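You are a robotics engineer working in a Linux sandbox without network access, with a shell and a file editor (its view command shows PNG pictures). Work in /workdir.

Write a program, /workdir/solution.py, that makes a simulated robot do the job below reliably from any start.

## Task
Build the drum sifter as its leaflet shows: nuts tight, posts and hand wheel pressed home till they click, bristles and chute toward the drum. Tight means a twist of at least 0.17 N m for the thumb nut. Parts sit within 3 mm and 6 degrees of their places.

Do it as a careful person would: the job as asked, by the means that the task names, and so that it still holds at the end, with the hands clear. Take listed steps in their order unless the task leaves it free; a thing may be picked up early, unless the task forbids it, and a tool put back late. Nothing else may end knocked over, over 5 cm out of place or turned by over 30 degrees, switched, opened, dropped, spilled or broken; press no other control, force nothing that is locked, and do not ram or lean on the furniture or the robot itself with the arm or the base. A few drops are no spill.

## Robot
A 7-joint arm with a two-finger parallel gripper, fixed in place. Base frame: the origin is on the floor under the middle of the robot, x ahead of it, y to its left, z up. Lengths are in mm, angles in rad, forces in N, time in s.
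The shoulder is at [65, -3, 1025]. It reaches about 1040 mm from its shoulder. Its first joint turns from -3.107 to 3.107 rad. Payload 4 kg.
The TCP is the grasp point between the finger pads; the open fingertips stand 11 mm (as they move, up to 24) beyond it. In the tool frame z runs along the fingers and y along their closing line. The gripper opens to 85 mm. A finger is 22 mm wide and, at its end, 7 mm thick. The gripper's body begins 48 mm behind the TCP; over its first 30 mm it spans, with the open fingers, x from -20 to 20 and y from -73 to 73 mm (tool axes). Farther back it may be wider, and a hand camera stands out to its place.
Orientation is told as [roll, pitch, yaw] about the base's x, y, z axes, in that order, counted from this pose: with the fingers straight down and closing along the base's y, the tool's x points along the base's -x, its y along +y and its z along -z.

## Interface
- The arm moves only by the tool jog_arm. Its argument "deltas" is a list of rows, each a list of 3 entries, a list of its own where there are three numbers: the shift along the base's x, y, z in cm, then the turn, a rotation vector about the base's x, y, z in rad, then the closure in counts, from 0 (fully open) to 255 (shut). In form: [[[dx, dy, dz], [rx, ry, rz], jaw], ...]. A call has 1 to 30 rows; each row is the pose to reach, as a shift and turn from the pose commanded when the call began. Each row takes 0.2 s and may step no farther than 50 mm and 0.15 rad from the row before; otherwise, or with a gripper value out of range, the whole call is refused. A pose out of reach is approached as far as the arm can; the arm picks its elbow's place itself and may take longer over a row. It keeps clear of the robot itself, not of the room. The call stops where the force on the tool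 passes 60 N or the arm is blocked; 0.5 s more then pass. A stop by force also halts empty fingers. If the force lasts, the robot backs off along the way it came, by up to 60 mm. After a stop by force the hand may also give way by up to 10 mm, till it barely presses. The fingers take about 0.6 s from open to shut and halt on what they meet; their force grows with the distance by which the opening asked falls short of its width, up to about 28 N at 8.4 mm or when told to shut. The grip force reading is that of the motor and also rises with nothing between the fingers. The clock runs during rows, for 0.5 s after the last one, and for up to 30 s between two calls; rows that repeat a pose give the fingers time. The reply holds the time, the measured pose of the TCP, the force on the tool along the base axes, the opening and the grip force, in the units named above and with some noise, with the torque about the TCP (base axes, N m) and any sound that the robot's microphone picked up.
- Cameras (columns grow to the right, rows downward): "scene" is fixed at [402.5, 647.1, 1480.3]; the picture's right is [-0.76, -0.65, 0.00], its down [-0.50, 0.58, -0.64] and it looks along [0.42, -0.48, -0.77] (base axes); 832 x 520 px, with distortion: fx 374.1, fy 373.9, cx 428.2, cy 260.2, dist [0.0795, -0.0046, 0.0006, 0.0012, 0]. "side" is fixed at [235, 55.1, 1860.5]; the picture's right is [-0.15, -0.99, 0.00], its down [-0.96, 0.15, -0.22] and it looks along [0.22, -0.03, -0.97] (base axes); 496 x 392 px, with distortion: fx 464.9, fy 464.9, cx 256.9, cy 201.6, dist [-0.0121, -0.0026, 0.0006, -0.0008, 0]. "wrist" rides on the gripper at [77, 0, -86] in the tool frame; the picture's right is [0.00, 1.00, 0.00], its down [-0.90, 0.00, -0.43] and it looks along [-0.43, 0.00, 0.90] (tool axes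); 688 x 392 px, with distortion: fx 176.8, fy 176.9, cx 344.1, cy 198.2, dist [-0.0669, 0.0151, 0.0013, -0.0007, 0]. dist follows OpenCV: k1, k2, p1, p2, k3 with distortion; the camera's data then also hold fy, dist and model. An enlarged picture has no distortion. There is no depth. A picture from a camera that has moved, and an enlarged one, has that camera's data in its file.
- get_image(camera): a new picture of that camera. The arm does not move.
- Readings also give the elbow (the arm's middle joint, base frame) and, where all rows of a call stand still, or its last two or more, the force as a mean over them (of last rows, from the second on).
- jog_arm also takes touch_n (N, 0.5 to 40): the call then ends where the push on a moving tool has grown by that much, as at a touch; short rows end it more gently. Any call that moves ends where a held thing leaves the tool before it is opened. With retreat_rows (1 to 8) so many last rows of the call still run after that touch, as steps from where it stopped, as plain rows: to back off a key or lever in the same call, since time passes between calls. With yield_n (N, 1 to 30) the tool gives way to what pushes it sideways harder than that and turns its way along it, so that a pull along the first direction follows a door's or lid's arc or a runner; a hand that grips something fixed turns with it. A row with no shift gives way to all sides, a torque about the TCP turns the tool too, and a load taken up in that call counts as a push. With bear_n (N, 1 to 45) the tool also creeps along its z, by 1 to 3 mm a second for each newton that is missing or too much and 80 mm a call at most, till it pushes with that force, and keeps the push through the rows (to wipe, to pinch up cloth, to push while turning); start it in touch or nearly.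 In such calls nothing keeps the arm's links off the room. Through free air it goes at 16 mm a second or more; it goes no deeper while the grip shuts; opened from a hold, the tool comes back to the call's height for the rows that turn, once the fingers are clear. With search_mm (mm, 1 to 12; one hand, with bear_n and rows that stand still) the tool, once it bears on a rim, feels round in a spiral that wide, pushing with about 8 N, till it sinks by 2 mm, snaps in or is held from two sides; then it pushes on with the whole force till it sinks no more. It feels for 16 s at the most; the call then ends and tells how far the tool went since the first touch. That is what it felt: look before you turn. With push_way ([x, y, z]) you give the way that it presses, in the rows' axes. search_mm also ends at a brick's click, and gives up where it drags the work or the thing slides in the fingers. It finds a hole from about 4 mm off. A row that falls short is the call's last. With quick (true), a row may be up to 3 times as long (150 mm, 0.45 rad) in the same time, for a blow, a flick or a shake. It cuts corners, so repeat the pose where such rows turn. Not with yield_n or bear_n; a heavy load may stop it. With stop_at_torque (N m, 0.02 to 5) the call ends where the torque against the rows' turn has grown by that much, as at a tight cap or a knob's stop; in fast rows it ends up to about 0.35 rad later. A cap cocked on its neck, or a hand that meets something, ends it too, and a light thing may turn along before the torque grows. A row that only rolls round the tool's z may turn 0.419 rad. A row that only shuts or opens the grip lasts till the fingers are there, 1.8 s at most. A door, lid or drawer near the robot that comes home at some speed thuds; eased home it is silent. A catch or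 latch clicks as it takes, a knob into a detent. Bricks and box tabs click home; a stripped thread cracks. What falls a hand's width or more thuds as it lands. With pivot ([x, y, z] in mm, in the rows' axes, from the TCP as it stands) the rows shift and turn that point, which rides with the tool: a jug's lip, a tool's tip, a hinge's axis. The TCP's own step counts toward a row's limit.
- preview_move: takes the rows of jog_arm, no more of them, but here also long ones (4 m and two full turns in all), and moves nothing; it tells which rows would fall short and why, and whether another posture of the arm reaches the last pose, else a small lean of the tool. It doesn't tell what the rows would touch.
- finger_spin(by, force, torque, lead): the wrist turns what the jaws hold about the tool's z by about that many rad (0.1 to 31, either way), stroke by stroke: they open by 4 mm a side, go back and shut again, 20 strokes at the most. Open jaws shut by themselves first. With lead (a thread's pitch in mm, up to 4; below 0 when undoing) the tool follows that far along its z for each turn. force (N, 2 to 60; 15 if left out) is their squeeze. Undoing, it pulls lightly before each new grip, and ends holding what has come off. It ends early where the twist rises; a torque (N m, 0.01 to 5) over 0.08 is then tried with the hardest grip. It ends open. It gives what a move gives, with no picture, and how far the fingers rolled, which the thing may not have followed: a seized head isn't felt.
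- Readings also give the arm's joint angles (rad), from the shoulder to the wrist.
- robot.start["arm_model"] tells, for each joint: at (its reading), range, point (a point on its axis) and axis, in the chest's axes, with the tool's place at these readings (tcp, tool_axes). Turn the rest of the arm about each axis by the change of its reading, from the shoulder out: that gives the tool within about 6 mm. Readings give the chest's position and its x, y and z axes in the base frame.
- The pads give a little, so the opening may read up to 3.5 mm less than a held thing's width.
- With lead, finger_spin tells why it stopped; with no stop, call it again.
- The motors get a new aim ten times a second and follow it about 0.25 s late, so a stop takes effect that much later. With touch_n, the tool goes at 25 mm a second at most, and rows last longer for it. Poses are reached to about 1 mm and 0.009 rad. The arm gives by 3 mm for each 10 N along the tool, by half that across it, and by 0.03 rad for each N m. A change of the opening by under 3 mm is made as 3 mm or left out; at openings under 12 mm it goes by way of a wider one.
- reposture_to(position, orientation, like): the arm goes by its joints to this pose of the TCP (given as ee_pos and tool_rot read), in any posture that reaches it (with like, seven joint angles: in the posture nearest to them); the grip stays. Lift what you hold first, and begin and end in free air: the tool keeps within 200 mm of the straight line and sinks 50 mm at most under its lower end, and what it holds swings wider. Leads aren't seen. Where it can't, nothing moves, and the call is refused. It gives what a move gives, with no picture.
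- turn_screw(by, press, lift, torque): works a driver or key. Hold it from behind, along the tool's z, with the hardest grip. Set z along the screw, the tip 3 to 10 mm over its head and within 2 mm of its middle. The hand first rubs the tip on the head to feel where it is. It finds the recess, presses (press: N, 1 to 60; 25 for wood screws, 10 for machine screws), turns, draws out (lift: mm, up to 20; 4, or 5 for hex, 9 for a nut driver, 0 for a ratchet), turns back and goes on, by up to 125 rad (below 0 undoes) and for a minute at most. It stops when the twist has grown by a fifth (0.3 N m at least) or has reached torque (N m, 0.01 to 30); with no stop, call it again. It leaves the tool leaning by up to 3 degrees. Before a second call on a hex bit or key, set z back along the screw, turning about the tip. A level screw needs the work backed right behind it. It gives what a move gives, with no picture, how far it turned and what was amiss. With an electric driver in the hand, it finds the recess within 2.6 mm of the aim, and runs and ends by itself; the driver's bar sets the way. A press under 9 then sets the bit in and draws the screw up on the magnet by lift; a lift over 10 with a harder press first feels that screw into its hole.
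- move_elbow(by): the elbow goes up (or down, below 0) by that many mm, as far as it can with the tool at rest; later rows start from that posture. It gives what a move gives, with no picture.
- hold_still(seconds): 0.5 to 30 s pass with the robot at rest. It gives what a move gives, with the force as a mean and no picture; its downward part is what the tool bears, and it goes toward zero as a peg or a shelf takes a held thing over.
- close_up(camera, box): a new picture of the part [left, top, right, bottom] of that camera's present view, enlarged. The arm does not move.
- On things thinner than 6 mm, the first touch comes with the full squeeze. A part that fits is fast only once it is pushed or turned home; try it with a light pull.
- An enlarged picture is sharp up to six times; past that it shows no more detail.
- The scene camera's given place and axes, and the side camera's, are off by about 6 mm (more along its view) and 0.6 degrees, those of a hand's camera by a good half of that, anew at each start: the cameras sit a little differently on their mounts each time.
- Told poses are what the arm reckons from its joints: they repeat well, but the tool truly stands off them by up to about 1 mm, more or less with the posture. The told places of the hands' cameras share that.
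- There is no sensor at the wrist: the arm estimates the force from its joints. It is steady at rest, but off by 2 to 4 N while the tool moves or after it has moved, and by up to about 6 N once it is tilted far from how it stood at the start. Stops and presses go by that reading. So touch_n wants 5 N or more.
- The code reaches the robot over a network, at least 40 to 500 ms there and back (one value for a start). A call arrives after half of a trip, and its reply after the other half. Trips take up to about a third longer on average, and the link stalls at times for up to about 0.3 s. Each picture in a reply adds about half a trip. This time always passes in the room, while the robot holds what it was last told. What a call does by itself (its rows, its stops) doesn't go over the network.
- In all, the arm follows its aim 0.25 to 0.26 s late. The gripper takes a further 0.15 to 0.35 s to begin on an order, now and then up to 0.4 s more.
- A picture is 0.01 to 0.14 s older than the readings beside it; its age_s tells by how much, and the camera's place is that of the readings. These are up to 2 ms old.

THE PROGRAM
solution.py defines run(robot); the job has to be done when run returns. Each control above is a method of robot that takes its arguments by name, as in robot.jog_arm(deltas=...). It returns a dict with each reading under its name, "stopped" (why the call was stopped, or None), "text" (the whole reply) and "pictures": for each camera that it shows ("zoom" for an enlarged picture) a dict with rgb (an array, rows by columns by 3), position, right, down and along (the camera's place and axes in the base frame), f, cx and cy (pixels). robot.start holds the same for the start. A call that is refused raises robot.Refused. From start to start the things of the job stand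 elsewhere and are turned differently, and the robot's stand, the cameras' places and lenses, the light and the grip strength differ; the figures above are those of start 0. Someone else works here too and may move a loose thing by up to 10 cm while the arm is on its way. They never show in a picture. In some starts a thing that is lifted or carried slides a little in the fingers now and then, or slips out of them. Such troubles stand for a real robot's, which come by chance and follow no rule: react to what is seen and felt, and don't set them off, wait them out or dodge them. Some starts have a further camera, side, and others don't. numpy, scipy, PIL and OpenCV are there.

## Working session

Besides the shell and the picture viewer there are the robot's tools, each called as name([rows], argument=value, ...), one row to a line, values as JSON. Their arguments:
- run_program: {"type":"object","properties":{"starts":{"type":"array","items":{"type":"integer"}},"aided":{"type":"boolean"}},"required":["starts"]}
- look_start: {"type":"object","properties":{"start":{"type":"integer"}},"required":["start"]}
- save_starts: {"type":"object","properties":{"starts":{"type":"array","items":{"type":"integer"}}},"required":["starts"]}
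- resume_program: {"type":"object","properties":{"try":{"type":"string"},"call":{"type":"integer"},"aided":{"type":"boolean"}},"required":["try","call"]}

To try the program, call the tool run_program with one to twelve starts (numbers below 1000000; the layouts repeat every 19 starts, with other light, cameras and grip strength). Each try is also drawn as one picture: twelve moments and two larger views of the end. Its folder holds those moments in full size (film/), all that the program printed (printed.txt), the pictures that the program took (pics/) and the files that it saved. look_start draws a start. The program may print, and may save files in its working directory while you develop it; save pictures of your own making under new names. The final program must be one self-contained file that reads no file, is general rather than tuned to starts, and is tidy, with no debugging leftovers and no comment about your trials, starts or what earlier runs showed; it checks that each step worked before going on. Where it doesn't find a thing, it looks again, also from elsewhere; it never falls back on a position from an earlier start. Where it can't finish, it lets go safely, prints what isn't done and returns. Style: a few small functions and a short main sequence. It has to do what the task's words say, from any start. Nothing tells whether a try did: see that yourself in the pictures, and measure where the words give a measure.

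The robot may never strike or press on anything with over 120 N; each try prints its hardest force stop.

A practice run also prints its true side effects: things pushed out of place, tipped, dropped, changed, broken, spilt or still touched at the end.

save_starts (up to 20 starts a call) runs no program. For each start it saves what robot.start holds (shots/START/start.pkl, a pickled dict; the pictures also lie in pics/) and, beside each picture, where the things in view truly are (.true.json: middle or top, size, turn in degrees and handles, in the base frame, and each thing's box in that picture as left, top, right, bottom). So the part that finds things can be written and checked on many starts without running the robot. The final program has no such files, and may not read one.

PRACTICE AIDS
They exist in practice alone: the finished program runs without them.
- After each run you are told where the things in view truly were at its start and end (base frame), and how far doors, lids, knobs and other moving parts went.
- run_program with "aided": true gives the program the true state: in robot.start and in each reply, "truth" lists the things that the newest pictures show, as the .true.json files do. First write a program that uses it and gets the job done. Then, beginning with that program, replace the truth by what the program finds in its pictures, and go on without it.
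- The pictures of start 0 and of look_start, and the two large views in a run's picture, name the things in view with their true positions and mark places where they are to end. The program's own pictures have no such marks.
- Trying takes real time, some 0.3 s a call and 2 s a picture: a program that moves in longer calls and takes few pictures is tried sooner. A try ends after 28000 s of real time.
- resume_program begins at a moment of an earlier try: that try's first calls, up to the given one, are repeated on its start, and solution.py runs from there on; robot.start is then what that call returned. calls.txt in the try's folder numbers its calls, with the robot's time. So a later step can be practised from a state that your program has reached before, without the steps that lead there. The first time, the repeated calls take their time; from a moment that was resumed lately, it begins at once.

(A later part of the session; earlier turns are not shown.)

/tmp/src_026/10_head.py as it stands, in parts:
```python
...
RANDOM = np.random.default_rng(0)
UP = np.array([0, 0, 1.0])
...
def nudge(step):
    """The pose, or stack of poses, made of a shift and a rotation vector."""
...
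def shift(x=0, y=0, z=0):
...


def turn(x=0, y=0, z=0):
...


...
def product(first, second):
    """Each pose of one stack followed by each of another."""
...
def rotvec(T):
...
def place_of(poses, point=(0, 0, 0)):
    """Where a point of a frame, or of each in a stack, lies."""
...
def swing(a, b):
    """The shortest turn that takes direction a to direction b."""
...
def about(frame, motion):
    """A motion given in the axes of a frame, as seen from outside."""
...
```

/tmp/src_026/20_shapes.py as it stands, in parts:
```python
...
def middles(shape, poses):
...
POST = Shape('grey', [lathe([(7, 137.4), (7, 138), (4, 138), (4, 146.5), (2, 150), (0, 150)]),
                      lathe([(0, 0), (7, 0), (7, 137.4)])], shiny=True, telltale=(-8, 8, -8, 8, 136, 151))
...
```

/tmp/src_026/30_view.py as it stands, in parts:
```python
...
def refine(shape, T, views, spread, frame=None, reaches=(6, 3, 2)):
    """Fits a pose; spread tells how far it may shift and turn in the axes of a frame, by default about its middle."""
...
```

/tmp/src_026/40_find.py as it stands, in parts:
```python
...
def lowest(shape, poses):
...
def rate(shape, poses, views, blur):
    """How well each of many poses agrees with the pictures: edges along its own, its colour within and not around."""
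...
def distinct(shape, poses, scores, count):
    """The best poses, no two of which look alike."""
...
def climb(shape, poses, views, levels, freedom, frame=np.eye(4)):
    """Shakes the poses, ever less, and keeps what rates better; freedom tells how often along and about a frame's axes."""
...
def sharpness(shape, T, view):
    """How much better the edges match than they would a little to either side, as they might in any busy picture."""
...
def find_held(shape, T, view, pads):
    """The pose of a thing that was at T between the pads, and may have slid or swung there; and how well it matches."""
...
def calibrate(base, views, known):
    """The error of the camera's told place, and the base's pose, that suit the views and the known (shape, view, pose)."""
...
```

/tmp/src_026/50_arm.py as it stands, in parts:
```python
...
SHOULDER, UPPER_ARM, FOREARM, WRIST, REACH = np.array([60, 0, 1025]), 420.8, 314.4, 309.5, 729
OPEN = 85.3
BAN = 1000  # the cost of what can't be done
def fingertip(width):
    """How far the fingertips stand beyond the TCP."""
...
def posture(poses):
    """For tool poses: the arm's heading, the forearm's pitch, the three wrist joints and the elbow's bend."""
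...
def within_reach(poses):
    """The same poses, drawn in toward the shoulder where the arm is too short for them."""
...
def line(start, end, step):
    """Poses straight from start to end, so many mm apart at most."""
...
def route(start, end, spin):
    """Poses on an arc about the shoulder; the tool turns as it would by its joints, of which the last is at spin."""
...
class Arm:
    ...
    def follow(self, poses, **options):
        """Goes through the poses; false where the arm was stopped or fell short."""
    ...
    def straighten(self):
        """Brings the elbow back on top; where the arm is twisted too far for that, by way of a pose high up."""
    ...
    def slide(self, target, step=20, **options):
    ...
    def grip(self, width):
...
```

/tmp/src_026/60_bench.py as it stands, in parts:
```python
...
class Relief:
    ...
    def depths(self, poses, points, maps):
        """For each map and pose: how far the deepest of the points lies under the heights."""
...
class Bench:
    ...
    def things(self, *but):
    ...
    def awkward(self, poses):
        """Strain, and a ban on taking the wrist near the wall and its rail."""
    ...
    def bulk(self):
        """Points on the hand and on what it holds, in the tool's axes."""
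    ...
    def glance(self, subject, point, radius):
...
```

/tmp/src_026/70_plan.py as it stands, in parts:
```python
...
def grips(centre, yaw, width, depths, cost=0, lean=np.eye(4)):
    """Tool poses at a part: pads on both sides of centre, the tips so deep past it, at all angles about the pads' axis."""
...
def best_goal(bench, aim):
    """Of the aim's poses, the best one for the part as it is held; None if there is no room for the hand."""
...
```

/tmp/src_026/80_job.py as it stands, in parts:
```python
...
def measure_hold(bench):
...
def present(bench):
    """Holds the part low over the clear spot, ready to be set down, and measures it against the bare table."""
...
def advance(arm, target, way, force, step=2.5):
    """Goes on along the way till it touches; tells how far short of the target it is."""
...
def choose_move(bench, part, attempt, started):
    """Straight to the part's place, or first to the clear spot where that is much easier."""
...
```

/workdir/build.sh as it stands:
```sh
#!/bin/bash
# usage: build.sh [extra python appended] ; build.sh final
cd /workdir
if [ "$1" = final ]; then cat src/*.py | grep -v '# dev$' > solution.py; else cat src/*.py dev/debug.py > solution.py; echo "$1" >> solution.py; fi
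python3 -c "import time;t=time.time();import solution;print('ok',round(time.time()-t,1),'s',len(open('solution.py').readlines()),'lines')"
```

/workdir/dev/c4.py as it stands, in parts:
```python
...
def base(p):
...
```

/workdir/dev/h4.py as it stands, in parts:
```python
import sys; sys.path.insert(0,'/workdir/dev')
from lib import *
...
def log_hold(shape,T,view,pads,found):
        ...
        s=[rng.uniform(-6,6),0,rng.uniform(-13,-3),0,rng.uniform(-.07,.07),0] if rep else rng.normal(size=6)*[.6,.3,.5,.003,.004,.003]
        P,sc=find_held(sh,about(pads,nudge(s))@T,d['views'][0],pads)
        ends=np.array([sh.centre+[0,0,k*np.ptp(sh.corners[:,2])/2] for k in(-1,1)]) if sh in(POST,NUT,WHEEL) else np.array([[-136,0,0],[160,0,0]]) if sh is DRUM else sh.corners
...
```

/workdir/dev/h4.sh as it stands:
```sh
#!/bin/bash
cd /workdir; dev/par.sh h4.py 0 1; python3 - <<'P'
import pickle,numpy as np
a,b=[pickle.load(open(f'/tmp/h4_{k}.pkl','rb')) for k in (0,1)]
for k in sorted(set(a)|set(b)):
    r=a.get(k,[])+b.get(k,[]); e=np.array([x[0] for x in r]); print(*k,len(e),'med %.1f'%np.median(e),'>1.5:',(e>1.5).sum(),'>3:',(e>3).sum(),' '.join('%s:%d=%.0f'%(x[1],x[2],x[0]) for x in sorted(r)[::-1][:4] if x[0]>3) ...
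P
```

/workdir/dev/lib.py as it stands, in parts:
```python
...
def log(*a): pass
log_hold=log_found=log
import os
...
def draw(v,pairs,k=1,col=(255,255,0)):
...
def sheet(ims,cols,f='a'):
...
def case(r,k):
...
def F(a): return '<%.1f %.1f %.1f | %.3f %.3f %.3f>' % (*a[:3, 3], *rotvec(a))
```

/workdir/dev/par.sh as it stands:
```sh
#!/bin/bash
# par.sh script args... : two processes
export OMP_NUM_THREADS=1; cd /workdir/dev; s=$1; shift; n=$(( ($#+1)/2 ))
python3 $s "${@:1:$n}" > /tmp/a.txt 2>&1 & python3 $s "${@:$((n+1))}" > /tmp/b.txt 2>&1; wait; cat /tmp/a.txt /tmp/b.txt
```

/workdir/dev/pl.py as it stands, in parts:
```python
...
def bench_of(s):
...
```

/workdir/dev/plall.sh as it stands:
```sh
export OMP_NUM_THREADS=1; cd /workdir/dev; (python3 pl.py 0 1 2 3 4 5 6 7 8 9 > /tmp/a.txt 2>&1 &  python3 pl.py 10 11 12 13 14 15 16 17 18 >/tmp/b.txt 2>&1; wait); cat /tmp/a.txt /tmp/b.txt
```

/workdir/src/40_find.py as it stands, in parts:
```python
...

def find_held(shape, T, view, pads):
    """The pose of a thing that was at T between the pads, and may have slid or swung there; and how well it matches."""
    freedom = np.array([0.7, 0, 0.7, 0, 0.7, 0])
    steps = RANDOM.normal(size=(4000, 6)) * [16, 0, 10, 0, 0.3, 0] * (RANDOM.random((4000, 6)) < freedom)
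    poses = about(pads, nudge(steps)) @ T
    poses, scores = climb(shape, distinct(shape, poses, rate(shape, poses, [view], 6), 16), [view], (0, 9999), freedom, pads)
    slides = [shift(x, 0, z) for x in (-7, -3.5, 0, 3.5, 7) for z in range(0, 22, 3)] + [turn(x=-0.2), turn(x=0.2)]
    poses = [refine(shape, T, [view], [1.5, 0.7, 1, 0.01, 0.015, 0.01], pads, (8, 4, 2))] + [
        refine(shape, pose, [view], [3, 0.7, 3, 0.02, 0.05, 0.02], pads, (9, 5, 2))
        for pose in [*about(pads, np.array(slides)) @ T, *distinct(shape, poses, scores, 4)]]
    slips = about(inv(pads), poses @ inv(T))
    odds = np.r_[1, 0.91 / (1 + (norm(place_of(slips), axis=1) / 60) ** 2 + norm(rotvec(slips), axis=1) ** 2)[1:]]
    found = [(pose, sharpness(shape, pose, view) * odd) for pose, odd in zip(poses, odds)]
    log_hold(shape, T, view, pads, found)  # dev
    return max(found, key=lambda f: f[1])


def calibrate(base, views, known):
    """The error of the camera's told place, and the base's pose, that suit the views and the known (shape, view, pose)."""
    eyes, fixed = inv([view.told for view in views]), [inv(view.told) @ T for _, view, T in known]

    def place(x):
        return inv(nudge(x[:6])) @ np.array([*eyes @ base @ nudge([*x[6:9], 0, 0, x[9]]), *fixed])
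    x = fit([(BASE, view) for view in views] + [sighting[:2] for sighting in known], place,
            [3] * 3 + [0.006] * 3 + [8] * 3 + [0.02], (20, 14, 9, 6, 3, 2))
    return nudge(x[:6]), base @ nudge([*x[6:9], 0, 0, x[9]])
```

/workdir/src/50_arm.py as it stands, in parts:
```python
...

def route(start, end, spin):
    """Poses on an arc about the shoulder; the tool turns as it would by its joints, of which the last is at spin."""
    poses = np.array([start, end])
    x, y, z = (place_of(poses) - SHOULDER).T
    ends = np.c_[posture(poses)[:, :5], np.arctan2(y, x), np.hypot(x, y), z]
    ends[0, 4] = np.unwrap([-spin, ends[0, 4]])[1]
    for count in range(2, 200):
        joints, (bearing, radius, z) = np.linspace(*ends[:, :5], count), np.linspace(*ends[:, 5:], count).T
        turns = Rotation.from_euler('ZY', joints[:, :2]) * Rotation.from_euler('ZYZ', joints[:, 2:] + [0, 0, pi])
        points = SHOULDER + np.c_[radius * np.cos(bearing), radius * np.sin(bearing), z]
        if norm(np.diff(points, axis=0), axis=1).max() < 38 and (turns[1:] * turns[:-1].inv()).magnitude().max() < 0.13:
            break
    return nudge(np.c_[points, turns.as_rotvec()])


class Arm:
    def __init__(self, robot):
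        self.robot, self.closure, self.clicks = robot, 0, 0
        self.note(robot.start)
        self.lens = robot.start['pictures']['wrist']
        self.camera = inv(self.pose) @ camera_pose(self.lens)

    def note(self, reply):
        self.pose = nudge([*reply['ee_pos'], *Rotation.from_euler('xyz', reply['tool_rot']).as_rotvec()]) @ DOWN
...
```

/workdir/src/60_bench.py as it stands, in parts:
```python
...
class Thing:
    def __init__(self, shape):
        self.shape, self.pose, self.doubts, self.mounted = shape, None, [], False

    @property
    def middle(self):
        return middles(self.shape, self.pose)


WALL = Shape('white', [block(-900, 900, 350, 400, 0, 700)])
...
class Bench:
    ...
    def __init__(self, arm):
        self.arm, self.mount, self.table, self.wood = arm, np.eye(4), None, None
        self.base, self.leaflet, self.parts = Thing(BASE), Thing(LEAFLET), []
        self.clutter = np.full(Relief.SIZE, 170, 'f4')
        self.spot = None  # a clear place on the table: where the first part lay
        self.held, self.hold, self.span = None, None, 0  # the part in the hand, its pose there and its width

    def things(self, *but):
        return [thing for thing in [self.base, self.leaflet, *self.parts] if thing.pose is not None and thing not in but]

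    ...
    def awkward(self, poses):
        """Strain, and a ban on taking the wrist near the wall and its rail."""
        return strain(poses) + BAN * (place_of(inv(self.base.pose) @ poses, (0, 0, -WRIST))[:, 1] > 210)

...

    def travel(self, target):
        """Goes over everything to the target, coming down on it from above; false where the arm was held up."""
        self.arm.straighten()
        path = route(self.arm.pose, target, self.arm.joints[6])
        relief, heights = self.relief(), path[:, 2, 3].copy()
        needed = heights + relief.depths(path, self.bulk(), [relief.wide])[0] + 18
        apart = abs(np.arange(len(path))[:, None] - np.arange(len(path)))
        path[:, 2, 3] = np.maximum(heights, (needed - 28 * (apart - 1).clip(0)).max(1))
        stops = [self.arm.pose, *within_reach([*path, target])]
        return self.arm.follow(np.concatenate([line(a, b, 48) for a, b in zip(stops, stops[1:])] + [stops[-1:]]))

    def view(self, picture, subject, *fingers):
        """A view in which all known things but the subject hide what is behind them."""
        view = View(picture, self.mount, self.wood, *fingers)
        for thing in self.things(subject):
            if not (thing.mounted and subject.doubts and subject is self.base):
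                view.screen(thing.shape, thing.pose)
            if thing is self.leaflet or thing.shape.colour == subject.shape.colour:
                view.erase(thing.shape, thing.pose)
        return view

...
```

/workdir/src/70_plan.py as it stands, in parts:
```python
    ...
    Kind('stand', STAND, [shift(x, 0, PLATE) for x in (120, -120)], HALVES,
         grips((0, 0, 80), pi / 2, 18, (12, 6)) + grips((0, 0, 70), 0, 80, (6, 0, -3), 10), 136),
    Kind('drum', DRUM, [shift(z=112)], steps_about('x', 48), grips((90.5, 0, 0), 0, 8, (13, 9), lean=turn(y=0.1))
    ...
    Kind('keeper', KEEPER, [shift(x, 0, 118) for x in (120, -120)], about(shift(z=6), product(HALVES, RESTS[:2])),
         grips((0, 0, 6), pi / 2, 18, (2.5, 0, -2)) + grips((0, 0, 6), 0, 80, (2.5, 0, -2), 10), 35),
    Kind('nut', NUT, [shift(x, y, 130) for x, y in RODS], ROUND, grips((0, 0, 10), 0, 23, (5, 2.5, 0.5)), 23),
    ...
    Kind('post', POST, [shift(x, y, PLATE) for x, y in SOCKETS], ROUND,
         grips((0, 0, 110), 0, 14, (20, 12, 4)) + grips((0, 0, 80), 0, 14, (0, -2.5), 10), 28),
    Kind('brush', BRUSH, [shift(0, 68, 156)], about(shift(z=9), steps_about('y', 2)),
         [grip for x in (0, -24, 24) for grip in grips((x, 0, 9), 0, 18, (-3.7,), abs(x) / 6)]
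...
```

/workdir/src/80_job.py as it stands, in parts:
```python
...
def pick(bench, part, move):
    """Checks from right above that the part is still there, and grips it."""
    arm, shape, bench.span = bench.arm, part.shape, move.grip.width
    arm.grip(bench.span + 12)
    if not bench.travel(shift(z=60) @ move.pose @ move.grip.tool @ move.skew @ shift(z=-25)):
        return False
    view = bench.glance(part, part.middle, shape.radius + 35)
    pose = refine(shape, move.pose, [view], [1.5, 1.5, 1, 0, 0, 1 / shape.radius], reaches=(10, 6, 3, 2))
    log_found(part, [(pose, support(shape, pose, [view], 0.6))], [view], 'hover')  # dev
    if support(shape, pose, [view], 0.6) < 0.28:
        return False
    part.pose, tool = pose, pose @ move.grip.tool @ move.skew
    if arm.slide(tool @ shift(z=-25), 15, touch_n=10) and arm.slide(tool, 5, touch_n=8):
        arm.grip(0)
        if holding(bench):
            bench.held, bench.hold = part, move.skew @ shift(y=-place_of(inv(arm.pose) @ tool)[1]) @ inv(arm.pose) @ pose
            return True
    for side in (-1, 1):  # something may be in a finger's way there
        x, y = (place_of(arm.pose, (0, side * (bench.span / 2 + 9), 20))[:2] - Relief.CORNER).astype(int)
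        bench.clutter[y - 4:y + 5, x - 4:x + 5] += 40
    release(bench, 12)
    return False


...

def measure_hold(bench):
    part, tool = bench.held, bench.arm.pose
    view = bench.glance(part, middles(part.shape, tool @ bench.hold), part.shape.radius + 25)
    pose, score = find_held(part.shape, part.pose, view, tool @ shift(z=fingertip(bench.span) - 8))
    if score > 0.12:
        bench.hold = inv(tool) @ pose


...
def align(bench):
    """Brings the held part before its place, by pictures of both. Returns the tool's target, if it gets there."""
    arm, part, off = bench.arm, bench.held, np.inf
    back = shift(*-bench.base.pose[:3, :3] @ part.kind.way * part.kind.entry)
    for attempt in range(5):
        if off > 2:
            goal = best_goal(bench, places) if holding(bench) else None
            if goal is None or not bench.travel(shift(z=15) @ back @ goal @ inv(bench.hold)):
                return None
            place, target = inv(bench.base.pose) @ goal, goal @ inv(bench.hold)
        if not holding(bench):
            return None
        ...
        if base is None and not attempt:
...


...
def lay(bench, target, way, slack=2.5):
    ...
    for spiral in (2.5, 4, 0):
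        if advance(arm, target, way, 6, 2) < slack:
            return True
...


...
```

View /workdir/pics/a.png

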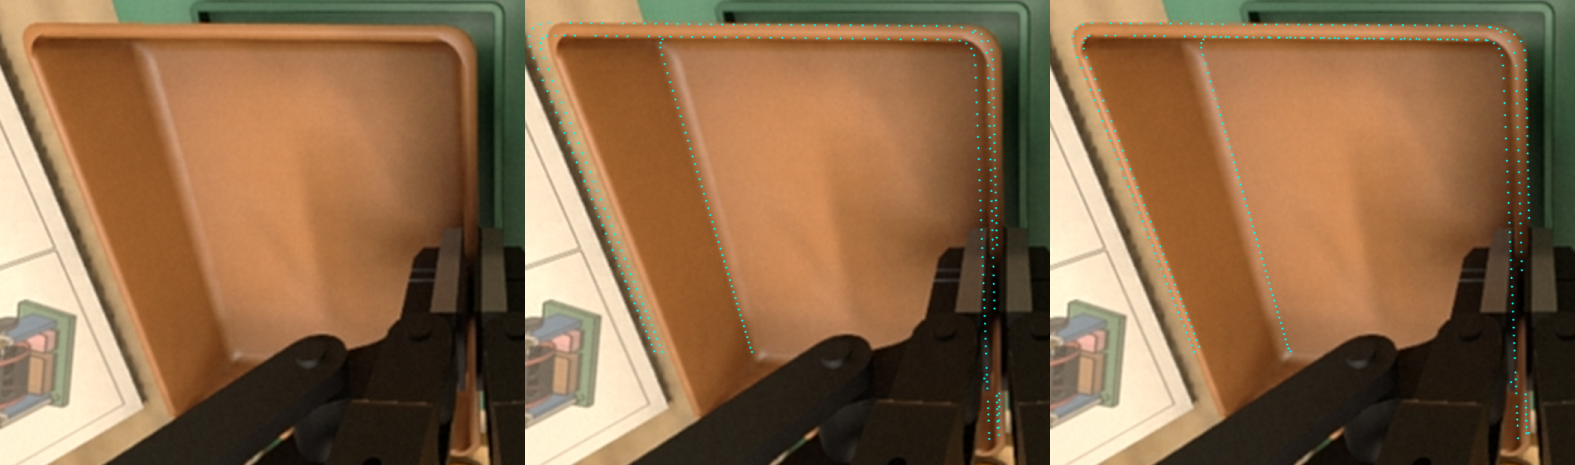

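```bash
cd /workdir; python3 - <<'E'
import sys; sys.path.insert(0,'/workdir/dev'); from ed import *
s=open(A).read()
a=s.index('def route('); b=s.index('class Arm')
s=s[:a]+'''def route(start, end, spin, bow=0):
    """Poses on an arc about the shoulder, bowed outward; the tool turns as by its joints, of which the last is at spin."""
    poses = np.array([start, end])
    x, y, z = (place_of(poses) - SHOULDER).T
    joints = posture(poses)[:, :5]
    joints[0, 4] = np.unwrap([-spin, joints[0, 4]])[1]
    joints, bearing, radius, z = (np.linspace(*ends, 400) for ends in (joints, np.arctan2(y, x), np.hypot(x, y), z))
    radius += bow * (1 - np.linspace(-1, 1, 400) ** 4)
    turns = Rotation.from_euler('ZY', joints[:, :2]) * Rotation.from_euler('ZYZ', joints[:, 2:] + [0, 0, pi])
    points = SHOULDER + np.c_[radius * np.cos(bearing), radius * np.sin(bearing), z]
    rows = np.maximum(norm(np.diff(points, axis=0), axis=1) / 35, (turns[1:] * turns[:-1].inv()).magnitude() / 0.12).cumsum()
    return nudge(np.c_[points, turns.as_rotvec()])[[*rows.searchsorted(np.linspace(0, rows[-1], int(rows[-1]) + 2))[:-1], -1]]


'''+s[b:]
open(A,'w').write(s)
s=open(B).read()
a=s.index('    def travel('); b=s.index('    def view(')
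s=s[:a]+'''    def lift(self, path, relief):
        """The path raised clear of all things; with a load, no higher than that takes."""
        heights, rows = path[:, 2, 3], np.arange(len(path))
        needed = heights + relief.depths(path, self.bulk(), [relief.wide])[0] + (28 if self.held else 18)
        needed[[0, -1]] = np.maximum(needed, heights)[[0, -1]]
        ramps = needed - 28 * (abs(rows[:, None] - rows) - 1).clip(0)
        path[:, 2, 3] = np.maximum(heights.min() if self.held else heights, ramps.max(1))
        return within_reach(path)

    def risk(self, path):
        """Grows with length and strain; with a load, also with its height and its nearness to the table's edge."""
        costs = 40 + 10 * self.awkward(path)
        if self.held:
            shape, poses = self.held.shape, inv(self.base.pose) @ path @ self.hold
            costs += lowest(shape, poses) ** 2 / 100 + 3 * (2 * shape.radius - 230 - middles(shape, poses)[:, 1]).clip(0)
        return costs.sum()

    def travel(self, target):
        """Goes over or round everything to the target, coming down on it from above; false where the arm was held up."""
        arm, relief = self.arm, self.relief()
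        arm.straighten()
        path = min((self.lift(route(arm.pose, target, arm.joints[6], bow), relief) for bow in range(80, -281, -40)), key=self.risk)
        log_path(self, path)  # dev
        stops = [arm.pose, path[0], *path, path[-1], *within_reach([target, target])]
        return arm.follow(np.concatenate([line(a, b, 48) for a, b in zip(stops, stops[1:])]))

'''+s[b:]
open(B,'w').write(s)
sub(B,"(0, 0, -WRIST))[:, 1] > 210)","(0, 0, -WRIST))[:, 1] > 175)")
sub(B,"        self.held, self.hold, self.span = None, None, 0  # the part in the hand, its pose there and its width\n",
 "        self.held, self.hold, self.move = None, None, None  # the part in the hand, its pose there and how it was taken\n")
sub(B,"    def things(self, *but):","    @property\n    def span(self):\n        return self.move.grip.width if self.move else OPEN\n\n    def things(self, *but):")
sub(J,"arm, shape, bench.span = bench.arm, part.shape, move.grip.width","arm, shape, bench.move = bench.arm, part.shape, move")
sub(J,'''    part, tool = bench.held, bench.arm.pose
    view = bench.glance(part, middles(part.shape, tool @ bench.hold), part.shape.radius + 25)
    pose, score = find_held(part.shape, part.pose, view, tool @ shift(z=fingertip(bench.span) - 8))
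    if score > 0.12:
        bench.hold = inv(tool) @ pose
''','''    """Measures how the part sits in the fingers; true where the picture leaves no doubt."""
    part, tool = bench.held, bench.arm.pose
    view = bench.glance(part, middles(part.shape, tool @ bench.hold), part.shape.radius + 25)
    pose, score = find_held(part.shape, part.pose, view, tool @ shift(z=fingertip(bench.span) - 8), rotvec(bench.move.skew))
    if score > 0.12:
        bench.hold = inv(tool) @ pose
    return score > 0.42
''')
sub(J,"        measure_hold(bench)\n        change =","        sure = measure_hold(bench)\n        change =")
sub(J,"""        if off > 2:
            present(bench)
        elif arm.slide(back @ target, 8) and attempt and off < 1:""","""        if off > 2 and not sure:
            present(bench)
        elif off <= 2 and arm.slide(back @ target, 8) and attempt and off < 1:""")
sub(J,"        if advance(arm, target, way, 6, 2) < slack:","        if advance(arm, target, way, 6, 2) < (slack if spiral else max(slack, 6.5)):")
s=open(F).read()
a=s.index('def find_held('); b=s.index('def calibrate(')
s=s[:a]+'''def find_held(shape, T, view, pads, skew):
    """The pose and match of a thing that was at T between the pads; it may have slid, swung, or stayed askew."""
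    freedom = np.array([0.7, 0, 0.7, 0, 0.7, 0])
    steps = RANDOM.normal(size=(4500, 6)) * [16, 0, 10, 0, 0.3, 0] * (RANDOM.random((4500, 6)) < freedom)
    steps[:700, 4] = np.linspace(-1.7, 1.7, 700)
    poses = about(pads, nudge(steps)) @ T
    poses, scores = climb(shape, distinct(shape, poses, rate(shape, poses, [view], 6), 18), [view], (0, 9999), freedom, pads)
    slides = [shift(x, 0, z) for x in (-7, -3.5, 0, 3.5, 7) for z in range(0, 22, 3)] + [turn(*-0.8 * skew)]
    poses = [refine(shape, T, [view], [1.5, 0.7, 1, 0.01, 0.015, 0.01], pads, (8, 4, 2))] + [
        refine(shape, pose, [view], [3, 0.7, 3, 0.02, 0.05, 0.02], pads, (9, 5, 2))
        for pose in [*about(pads, np.array(slides)) @ T, *distinct(shape, poses, scores, 5)]]
    slips = about(inv(pads), poses @ inv(T))
    doubts = np.minimum((norm(place_of(slips), axis=1) / 60) ** 2 + norm(rotvec(slips), axis=1) ** 2, 0.5)
    found = [(pose, sharpness(shape, pose, view) * odds) for pose, odds in zip(poses, np.r_[1, 0.91 / (1 + doubts[1:])])]
    log_hold(shape, T, view, pads, found)  # dev
    return max(found, key=lambda f: f[1])


'''+s[b:]
open(F,'w').write(s)
sub(P,"grips((0, 0, 80), pi / 2, 18, (12, 6)) + grips((0, 0, 70), 0, 80, (6, 0, -3), 10), 136),",
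 "grips((0, 0, 80), pi / 2, 18, (12, 6)) + [grip for z in (70, 45, 20) for grip in grips((0, 0, z), 0, 80, (6, 0, -3), 10)], 136),")
sub(P,"grips((0, 0, 6), pi / 2, 18, (2.5, 0, -2)) + grips((0, 0, 6), 0, 80, (2.5, 0, -2), 10), 35),",
 "[grip for y in (0, -24, 24) for grip in grips((0, y, 6), pi / 2, 18, (2.5, 0, -2), abs(y))]\n         + grips((0, 0, 6), 0, 80, (2.5, 0, -2), 10)\n         + [grip for y in (0, -24, 24) for grip in grips((0, y, 6), pi / 2, 12, (4, 0), 20 + abs(y), turn(x=pi / 2))], 35),")
sub(P,"grips((0, 0, 80), 0, 14, (0, -2.5), 10), 28),","grips((0, 0, 80), 0, 14, (0, -2.5), 10)\n         + [grip for z in (15, 40, 60, 125) for grip in grips((0, 0, z), 0, 14, (4, 1), abs(z - 72))], 28),")
sub('/workdir/dev/lib.py','log_hold=log_found=log','log_hold=log_found=log_path=log')
sub('/workdir/dev/h4.py',"d['views'][0],pads)","d['views'][0],pads,np.zeros(3))")
E
./build.sh ''; time dev/h4.sh
```

```text
ok 1.9 s 1436 lines
brush 0 4 med 0.5 >1.5: 0 >3: 0 
brush 1 4 med 1.5 >1.5: 2 >3: 0 
drum 0 8 med 0.2 >1.5: 0 >3: 0 
drum 1 8 med 0.6 >1.5: 2 >3: 0 
hopper 0 4 med 0.1 >1.5: 0 >3: 0 
hopper 1 4 med 0.1 >1.5: 0 >3: 0 
keeper 0 19 med 0.3 >1.5: 1 >3: 1 022_21:52=10
keeper 1 19 med 0.4 >1.5: 2 >3: 2 022_21:52=10 022_21:50=5
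long pan 0 11 med 0.6 >1.5: 2 >3: 2 022_27:5=4 022_27:7=3
long pan 1 11 med 3.5 >1.5: 9 >3: 7 022_20:7=5 022_23:7=4 022_23:5=4 022_20:5=4
nut 0 35 med 0.2 >1.5: 1 >3: 0 
nut 1 35 med 0.3 >1.5: 2 >3: 0 
post 0 27 med 0.7 >1.5: 2 >3: 1 022_21:132=10
post 1 27 med 1.6 >1.5: 14 >3: 8 022_21:132=10 022_21:111=6 022_37:122=5 022_21:125=4
short pan 0 12 med 0.4 >1.5: 2 >3: 0 
short pan 1 12 med 2.0 >1.5: 7 >3: 5 022_23:16=15 022_30:14=9 022_20:16=5 022_23:14=4
stand 0 19 med 0.2 >1.5: 0 >3: 0 
stand 1 19 med 0.3 >1.5: 4 >3: 1 022_37:49=112
wheel 0 7 med 0.2 >1.5: 0 >3: 0 
wheel 1 7 med 1.1 >1.5: 2 >3: 0 
real	1m15.109s
user	2m26.690s
sys	0m1.275s
```

```bash
cd /workdir/dev; for h in 0 1; do V=1 N='stand,short pan' python3 h4.py $h & done; wait; cat > /tmp/t.py <<'E'
import sys; sys.path.insert(0,'/workdir/dev')
from lib import *
for r,k in [('026_start108',k) for k in (207,208,210,212,213,215,216,218,234,7)]:
    d=case(r,k); v=d['views'][0]; T=d['was']; pads=d['pads']
    P,s=find_held(d['shape'],T,v,pads,np.zeros(3)); print(k,round(s,2),F(about(inv(pads),P@inv(T))))
E
python3 /tmp/t.py
```

```text
022_start20 16 short pan e5 [ 3.93 -8.91  0.01] truth 0.48 c0 0.37 0.49(2 -5 -0.01) 0.49(2 -4 -0.01) 0.48(2 -3 -0.01)
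022_start23 14 short pan e5 [-0.75 -9.27 -0.06] truth 0.50 c0 0.16 0.51(2 -4 -0.02) 0.51(1 -4 -0.02) 0.51(1 -3 -0.01)
022_start27 16 short pan e4 [ 3.15 -5.84 -0.  ] truth 0.49 c0 0.44 0.44(1 -3 -0.01) 0.49(-1 1 0.00) 0.49(-1 1 0.00)
207 0.27 <-31.9 0.3 25.7 | -0.018 1.443 0.001>
208 0.34 <-11.8 -2.5 15.1 | -0.004 1.526 0.021>
210 0.36 <-8.8 -1.0 6.8 | -0.001 1.447 0.002>
212 0.26 <6.1 -0.4 3.1 | 0.003 -0.014 -0.003>
213 0.28 <0.4 -0.4 -0.1 | -0.009 -0.012 -0.001>
215 0.29 <-12.4 -0.7 21.1 | -0.001 1.644 0.007>
216 0.23 <1.7 -0.5 9.3 | -0.001 -0.010 -0.005>
218 0.28 <-4.4 -0.3 -0.7 | -0.018 0.010 -0.003>
234 0.48 <0.2 0.1 3.2 | -0.032 0.032 0.051>
7 0.33 <0.2 0.1 0.4 | -0.000 -0.001 -0.002>
```

```bash
cd /workdir; python3 - <<'E'
import sys; sys.path.insert(0,'/workdir/dev'); from ed import *
sub(F,"""size=(4500, 6)) * [16, 0, 10, 0, 0.3, 0] * (RANDOM.random((4500, 6)) < freedom)
    steps[:700, 4] = np.linspace(-1.7, 1.7, 700)
""","""size=(4000, 6)) * [16, 0, 10, 0, 0.3, 0] * (RANDOM.random((4000, 6)) < freedom)
""")
sub(F,"[view], 6), 18), [view]","[view], 6), 16), [view]")
sub(F,"""    poses = [refine(shape, T, [view], [1.5""","""    swings = about(pads, np.array([turn(y=a) @ shift(z=z) for a in np.arange(-1.7, 1.7, 0.03) for z in range(0, 40, 8)])) @ T
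    starts = [*about(pads, np.array(slides)) @ T, *distinct(shape, poses, scores, 4),
              *distinct(shape, swings, rate(shape, swings, [view], 3), 6)]
    poses = [refine(shape, T, [view], [1.5""")
sub(F,"""pads, (9, 5, 2))
        for pose in [*about(pads, np.array(slides)) @ T, *distinct(shape, poses, scores, 5)]]""","""pads, (9, 5, 2)) for pose in starts]""")
E
cd dev; python3 /tmp/t.py; cat > /tmp/t2.py <<'E'
import sys; sys.path.insert(0,'/workdir/dev')
from lib import *
def log_hold(shape,T,view,pads,found):
    global FOUND; FOUND=found
import lib; lib.log_hold=log_hold
d=case('022_start37',49); sh=d['shape']; T=d['found'][0][0]; pads=d['pads']; v=d['views'][0]
rng=np.random.default_rng(1)
for k in range(8):
    s=[rng.uniform(-6,6),0,rng.uniform(-13,-3),0,rng.uniform(-.07,.07),0]
    P,sc=find_held(sh,about(pads,nudge(s))@T,v,pads,np.zeros(3))
    def ee(p): m=about(inv(pads),p@inv(T)); return '(%.0f %.0f %.2f)'%(m[0,3],m[2,3],rotvec(m)[1])
    print(np.round(s,2)[[0,2,4]],'truth %.2f'%sharpness(sh,T,v),' '.join('%.2f%s'%(sharpness(sh,p,v),ee(p)) for p,_ in sorted(FOUND,key=lambda f:-f[1])[:2]), 'wide',max((round(sharpness(sh,p,v),2),ee(p)) for p,_ in FOUND if norm(rotvec(p@inv(T)))>.3))
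sheet([draw(v,[(sh,T)])],1)
E
python3 /tmp/t2.py
```

```text
207 0.39 <-1.5 0.5 1.3 | -0.000 1.446 -0.001>
208 0.32 <6.8 -1.4 1.1 | -0.025 1.505 0.008>
210 0.36 <-2.4 -0.8 2.9 | -0.003 1.403 -0.004>
212 0.26 <6.1 -0.4 3.1 | 0.003 -0.014 -0.003>
213 0.28 <0.4 -0.4 -0.1 | -0.009 -0.012 -0.001>
215 0.26 <5.1 -0.4 4.3 | 0.006 1.681 -0.012>
216 0.24 <-1.8 0.1 2.6 | 0.005 1.746 -0.004>
218 0.28 <-4.4 -0.3 -0.7 | -0.018 0.010 -0.003>
234 0.48 <0.2 0.1 3.2 | -0.032 0.032 0.051>
7 0.33 <0.2 0.1 0.4 | -0.000 -0.001 -0.002>
[ 0.14 -3.5  -0.05] truth 0.42 0.43(0 -0 -0.00) 0.42(-4 2 -0.09) wide (np.float64(0.3), '(-35 -30 0.97)')
[ 5.38 -9.88 -0.01] truth 0.42 0.42(0 -0 -0.00) 0.42(0 -0 -0.00) wide (np.float64(0.6), '(7 19 -1.65)')
[ 3.93 -8.91  0.01] truth 0.42 0.42(0 -0 -0.00) 0.42(0 -0 -0.00) wide (np.float64(0.58), '(8 17 -1.66)')
[-5.67 -5.46  0.01] truth 0.42 0.43(0 -0 -0.00) 0.42(0 -0 -0.00) wide (np.float64(0.33), '(-6 -5 -0.37)')
[-2.04 -5.12 -0.03] truth 0.42 0.43(0 -0 -0.00) 0.42(0 -0 -0.00) wide (np.float64(0.59), '(7 19 -1.66)')
[ -0.56 -11.66  -0.01] truth 0.42 0.43(0 -0 -0.00) 0.42(0 -0 -0.00) wide (np.float64(0.33), '(12 19 -1.76)')
[ -3.56 -10.38   0.04] truth 0.42 0.67(7 20 -1.67) 0.42(0 -0 -0.00) wide (np.float64(0.67), '(7 20 -1.67)')
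[-2.64 -8.15  0.07] truth 0.42 0.43(-3 2 -0.09) 0.42(0 -0 -0.00) wide (np.float64(0.37), '(-40 -31 1.09)')
```

```bash
cd /workdir; python3 - <<'E'
import sys; sys.path.insert(0,'/workdir/dev'); from ed import *
sub(F,"    freedom = np.array([0.7, 0, 0.7, 0, 0.7, 0])\n","    freedom, play = np.array([0.7, 0, 0.7, 0, 0.7, 0]), 3 if shape is POST else 1\n")
sub(F,"""    swings = about(pads, np.array([turn(y=a) @ shift(z=z) for a in np.arange(-1.7, 1.7, 0.03) for z in range(0, 40, 8)])) @ T
""","""    swings = product([turn(y=a) for a in np.linspace(-0.6, 0.6, 120) * play], [shift(z=z) for z in range(0, 40, 8)])
    swings = about(pads, swings) @ T
""")
sub(F,"doubts = np.minimum((norm(place_of(slips), axis=1) / 60) ** 2 + norm(rotvec(slips), axis=1) ** 2, 0.5)","doubts = (norm(place_of(slips), axis=1) / 60) ** 2 + (norm(rotvec(slips), axis=1) / play) ** 2")
E
cd dev; python3 /tmp/t.py; cd ..; N=post,stand,keeper dev/h4.sh; bash dev/plall.sh
```

```text
207 0.48 <-1.6 0.5 1.3 | -0.000 1.448 -0.001>
208 0.45 <1.9 -2.0 6.9 | -0.020 1.452 -0.003>
210 0.44 <-2.4 -0.8 2.9 | -0.003 1.400 -0.004>
212 0.38 <-0.4 -1.9 2.3 | -0.003 1.779 -0.004>
213 0.31 <12.2 -1.9 1.1 | -0.012 1.702 -0.014>
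215 0.3 <4.3 -0.5 4.4 | 0.004 1.706 -0.011>
216 0.28 <-2.1 -0.0 1.7 | 0.013 1.795 -0.018>
218 0.28 <-4.4 -0.3 -0.7 | -0.018 0.010 -0.003>
234 0.48 <0.2 0.1 3.2 | -0.032 0.032 0.051>
7 0.33 <0.2 0.1 0.4 | -0.000 -0.001 -0.002>
keeper 0 19 med 0.3 >1.5: 2 >3: 2 022_21:52=10 022_21:50=9
keeper 1 19 med 0.4 >1.5: 2 >3: 2 022_21:52=10 022_21:50=6
post 0 27 med 0.7 >1.5: 1 >3: 1 022_21:132=10
post 1 27 med 0.9 >1.5: 8 >3: 4 022_23:127=5 022_21:132=4 022_21:111=4 022_37:127=3
stand 0 19 med 0.2 >1.5: 0 >3: 0 
stand 1 19 med 0.4 >1.5: 2 >3: 0 
0: | nut P13 0 | nut P9 1 | wheel 25[30,60,48,,up0.00] t 4
1: | keeper 24 | keeper P89[45,30,80,,up0.97] 5 | nut P25[30,30,23] 0 | nut P33[12,30,23,,up0.97] 0 | wheel 21[60,30,48,,up-0.00] t 5
2: | keeper 122[15,15,18,s,up1.00] | keeper P36[30,15,80,,up0.97] 10 t 5
3: | nut P14 0 | nut P24[30,30,23] 1 | wheel 23[30,60,48,,up-0.00] t 4
4: | keeper P21 6 | nut P11 0 | nut P51[33,45,23,,up0.97] 0 | wheel 23[30,60,48,,up-0.00] t 5
5: | nut P7 2 | wheel 28[30,60,48,,up-0.00] t 3
6: | nut P7 1 t 3
7: | wheel 25[45,45,48,,up-0.00] t 3
8: | keeper 23 | keeper P61[45,30,80,,up0.97] 10 | nut P19 3 | wheel 25[45,45,48,,up-0.00] t 4
9: | nut P11 1 | nut P10 1 | nut P15[30,30,23] 2 | wheel 21[45,52,48,,up-0.00] t 4
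10: | nut P16[30,30,23] 0 | nut P34[45,45,23] 0 | wheel 20[30,60,48,,up0.00] t 4
11: | keeper 21 | nut P34[45,30,23,,up0.97] 1 t 3
12: | nut P12 1 | nut P3 1 | wheel 22[35,60,48,,up-0.00] t 4
13: | nut P17 2 t 3
14: | keeper 20 | nut P24[30,30,23] 0 | wheel 21[45,47,48,,up0.00] | hopper 22[1,30,58] t 3
15: | nut P5 2 | nut P16 2 t 4
16: | keeper 34[30,30,18] t 3
17: | nut P4 1 | wheel 24[45,45,48,,up-0.00] t 3
18: | stand P1002 P1003 P1003 P1004 FAIL | keeper 38[30,30,18] | wheel 28[45,52,48,,up-0.00] t 7
```

```bash
cd /workdir/dev; cat > pa.py <<'E'
from pl import *
class Fake:
    def straighten(s): pass
    def follow(s,poses): s.rows=poses; return True
ims=[]
for L in map(int,sys.argv[1:]):
    b=bench_of(L); b.arm=a=Fake(); im=np.full((420,740,3),255,'u1'); Tb=inv(b.base.pose)
    px=lambda p:tuple((np.array([370+p[0]*.68,200-p[1]*.68])).astype(int).tolist())
    cv2.rectangle(im,px((-150,-84)),px((150,84)),(150,150,0),1); cv2.line(im,px((-590,-272)),px((590,-272)),(0,0,0)); out=[]; t=time.time()
    for n,p in enumerate(b.parts):
        for k in range(3):
            m=choose_move(b,p,k,False)
            if m.cost>BAN: break
            b.held,b.move,b.hold=p,m,inv(m.grip.tool); a.width=m.grip.width; a.pose=shift(z=35)@m.pose@m.grip.tool; a.joints=[0]*6+[-posture(a.pose[None])[0,4]]
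            goal=best_goal(b,m.aim); back=shift(*-b.base.pose[:3,:3]@p.kind.way*p.kind.entry) if m.aim is places else shift(z=20)
            b.travel(shift(z=15)@back@goal@inv(b.hold)); poses=Tb@a.rows@b.hold; h=lowest(p.shape,poses); pts=middles(p.shape,poses)
            for u,v,hh in zip(pts,pts[1:],h[1:]): cv2.line(im,px(u),px(v),(0,int(max(0,200-hh*1.2)),int(min(255,hh*1.5))),1+(p.shape is POST),cv2.LINE_AA)
            cv2.putText(im,p.kind.name[:4],px(pts[0]),0,.4,(200,0,0)); st=np.diff(place_of(a.rows),axis=0)
            out.append('%s %d/%.0f%s'%(p.kind.name[:4],len(h),h.max(),'!'*int((b.awkward(a.rows)>BAN).any()))); b.held=None
            assert norm(st,axis=1).max()<49 and norm(rotvec(a.rows[1:]@inv(a.rows[:-1])),axis=1).max()<.14
            if m.aim is places: break
            T=goal
            if .9<T[2,2]<.99: T=about(shift(*middles(p.shape,T)),swing(T[:3,2],UP))@T; T=shift(z=740-lowest(p.shape,T))@T
            p.pose=T
        p.pose,p.mounted=b.base.pose@p.place,True
    print(L,' '.join(out),round(time.time()-t)); ims.append(im)
sheet(ims,2)
E
python3 pa.py 6 13 2 0
```

```text
6 long 13/156 shor 33/148 stan 21/171 stan 14/171 drum 17/170 keep 22/192 keep 16/171 nut 17/171 nut 17/170 nut 16/192 nut 22/163 nut 35/190 whee 23/129 post 21/175 post 27/196 post 21/175 post 21/175 brus 19/196 hopp 19/191 6
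13 long 34/172 shor 35/153 stan 22/171 stan 13/171 drum 17/171 keep 25/192 keep 18/171 nut 24/94 nut 12/171 nut 31/171 nut 26/171 nut 42/190 whee 26/188 post 24/175 post 26/196 post 16/172 post 21/172 brus 19/196 hopp 22/192 5
2 long 20/171 shor 13/171 stan 22/171 stan 13/171 drum 17/170 keep 27/193! keep 24/97 keep 13/180 nut 15/181 nut 12/185 nut 26/185! nut 25/190 whee 27/191 post 27/173 post 28/192 post 20/181 post 24/181 brus 29/196 hopp 20/192 7
0 long 13/94 shor 32/172 stan 21/171 stan 14/171 drum 17/170 keep 23/193 keep 14/171 nut 19/171 nut 18/171 nut 19/173 nut 16/185 nut 25/110 nut 17/192 whee 22/155 post 25/187 post 24/192 post 22/172 post 15/172 brus 19/196 hopp 19/191 6
```

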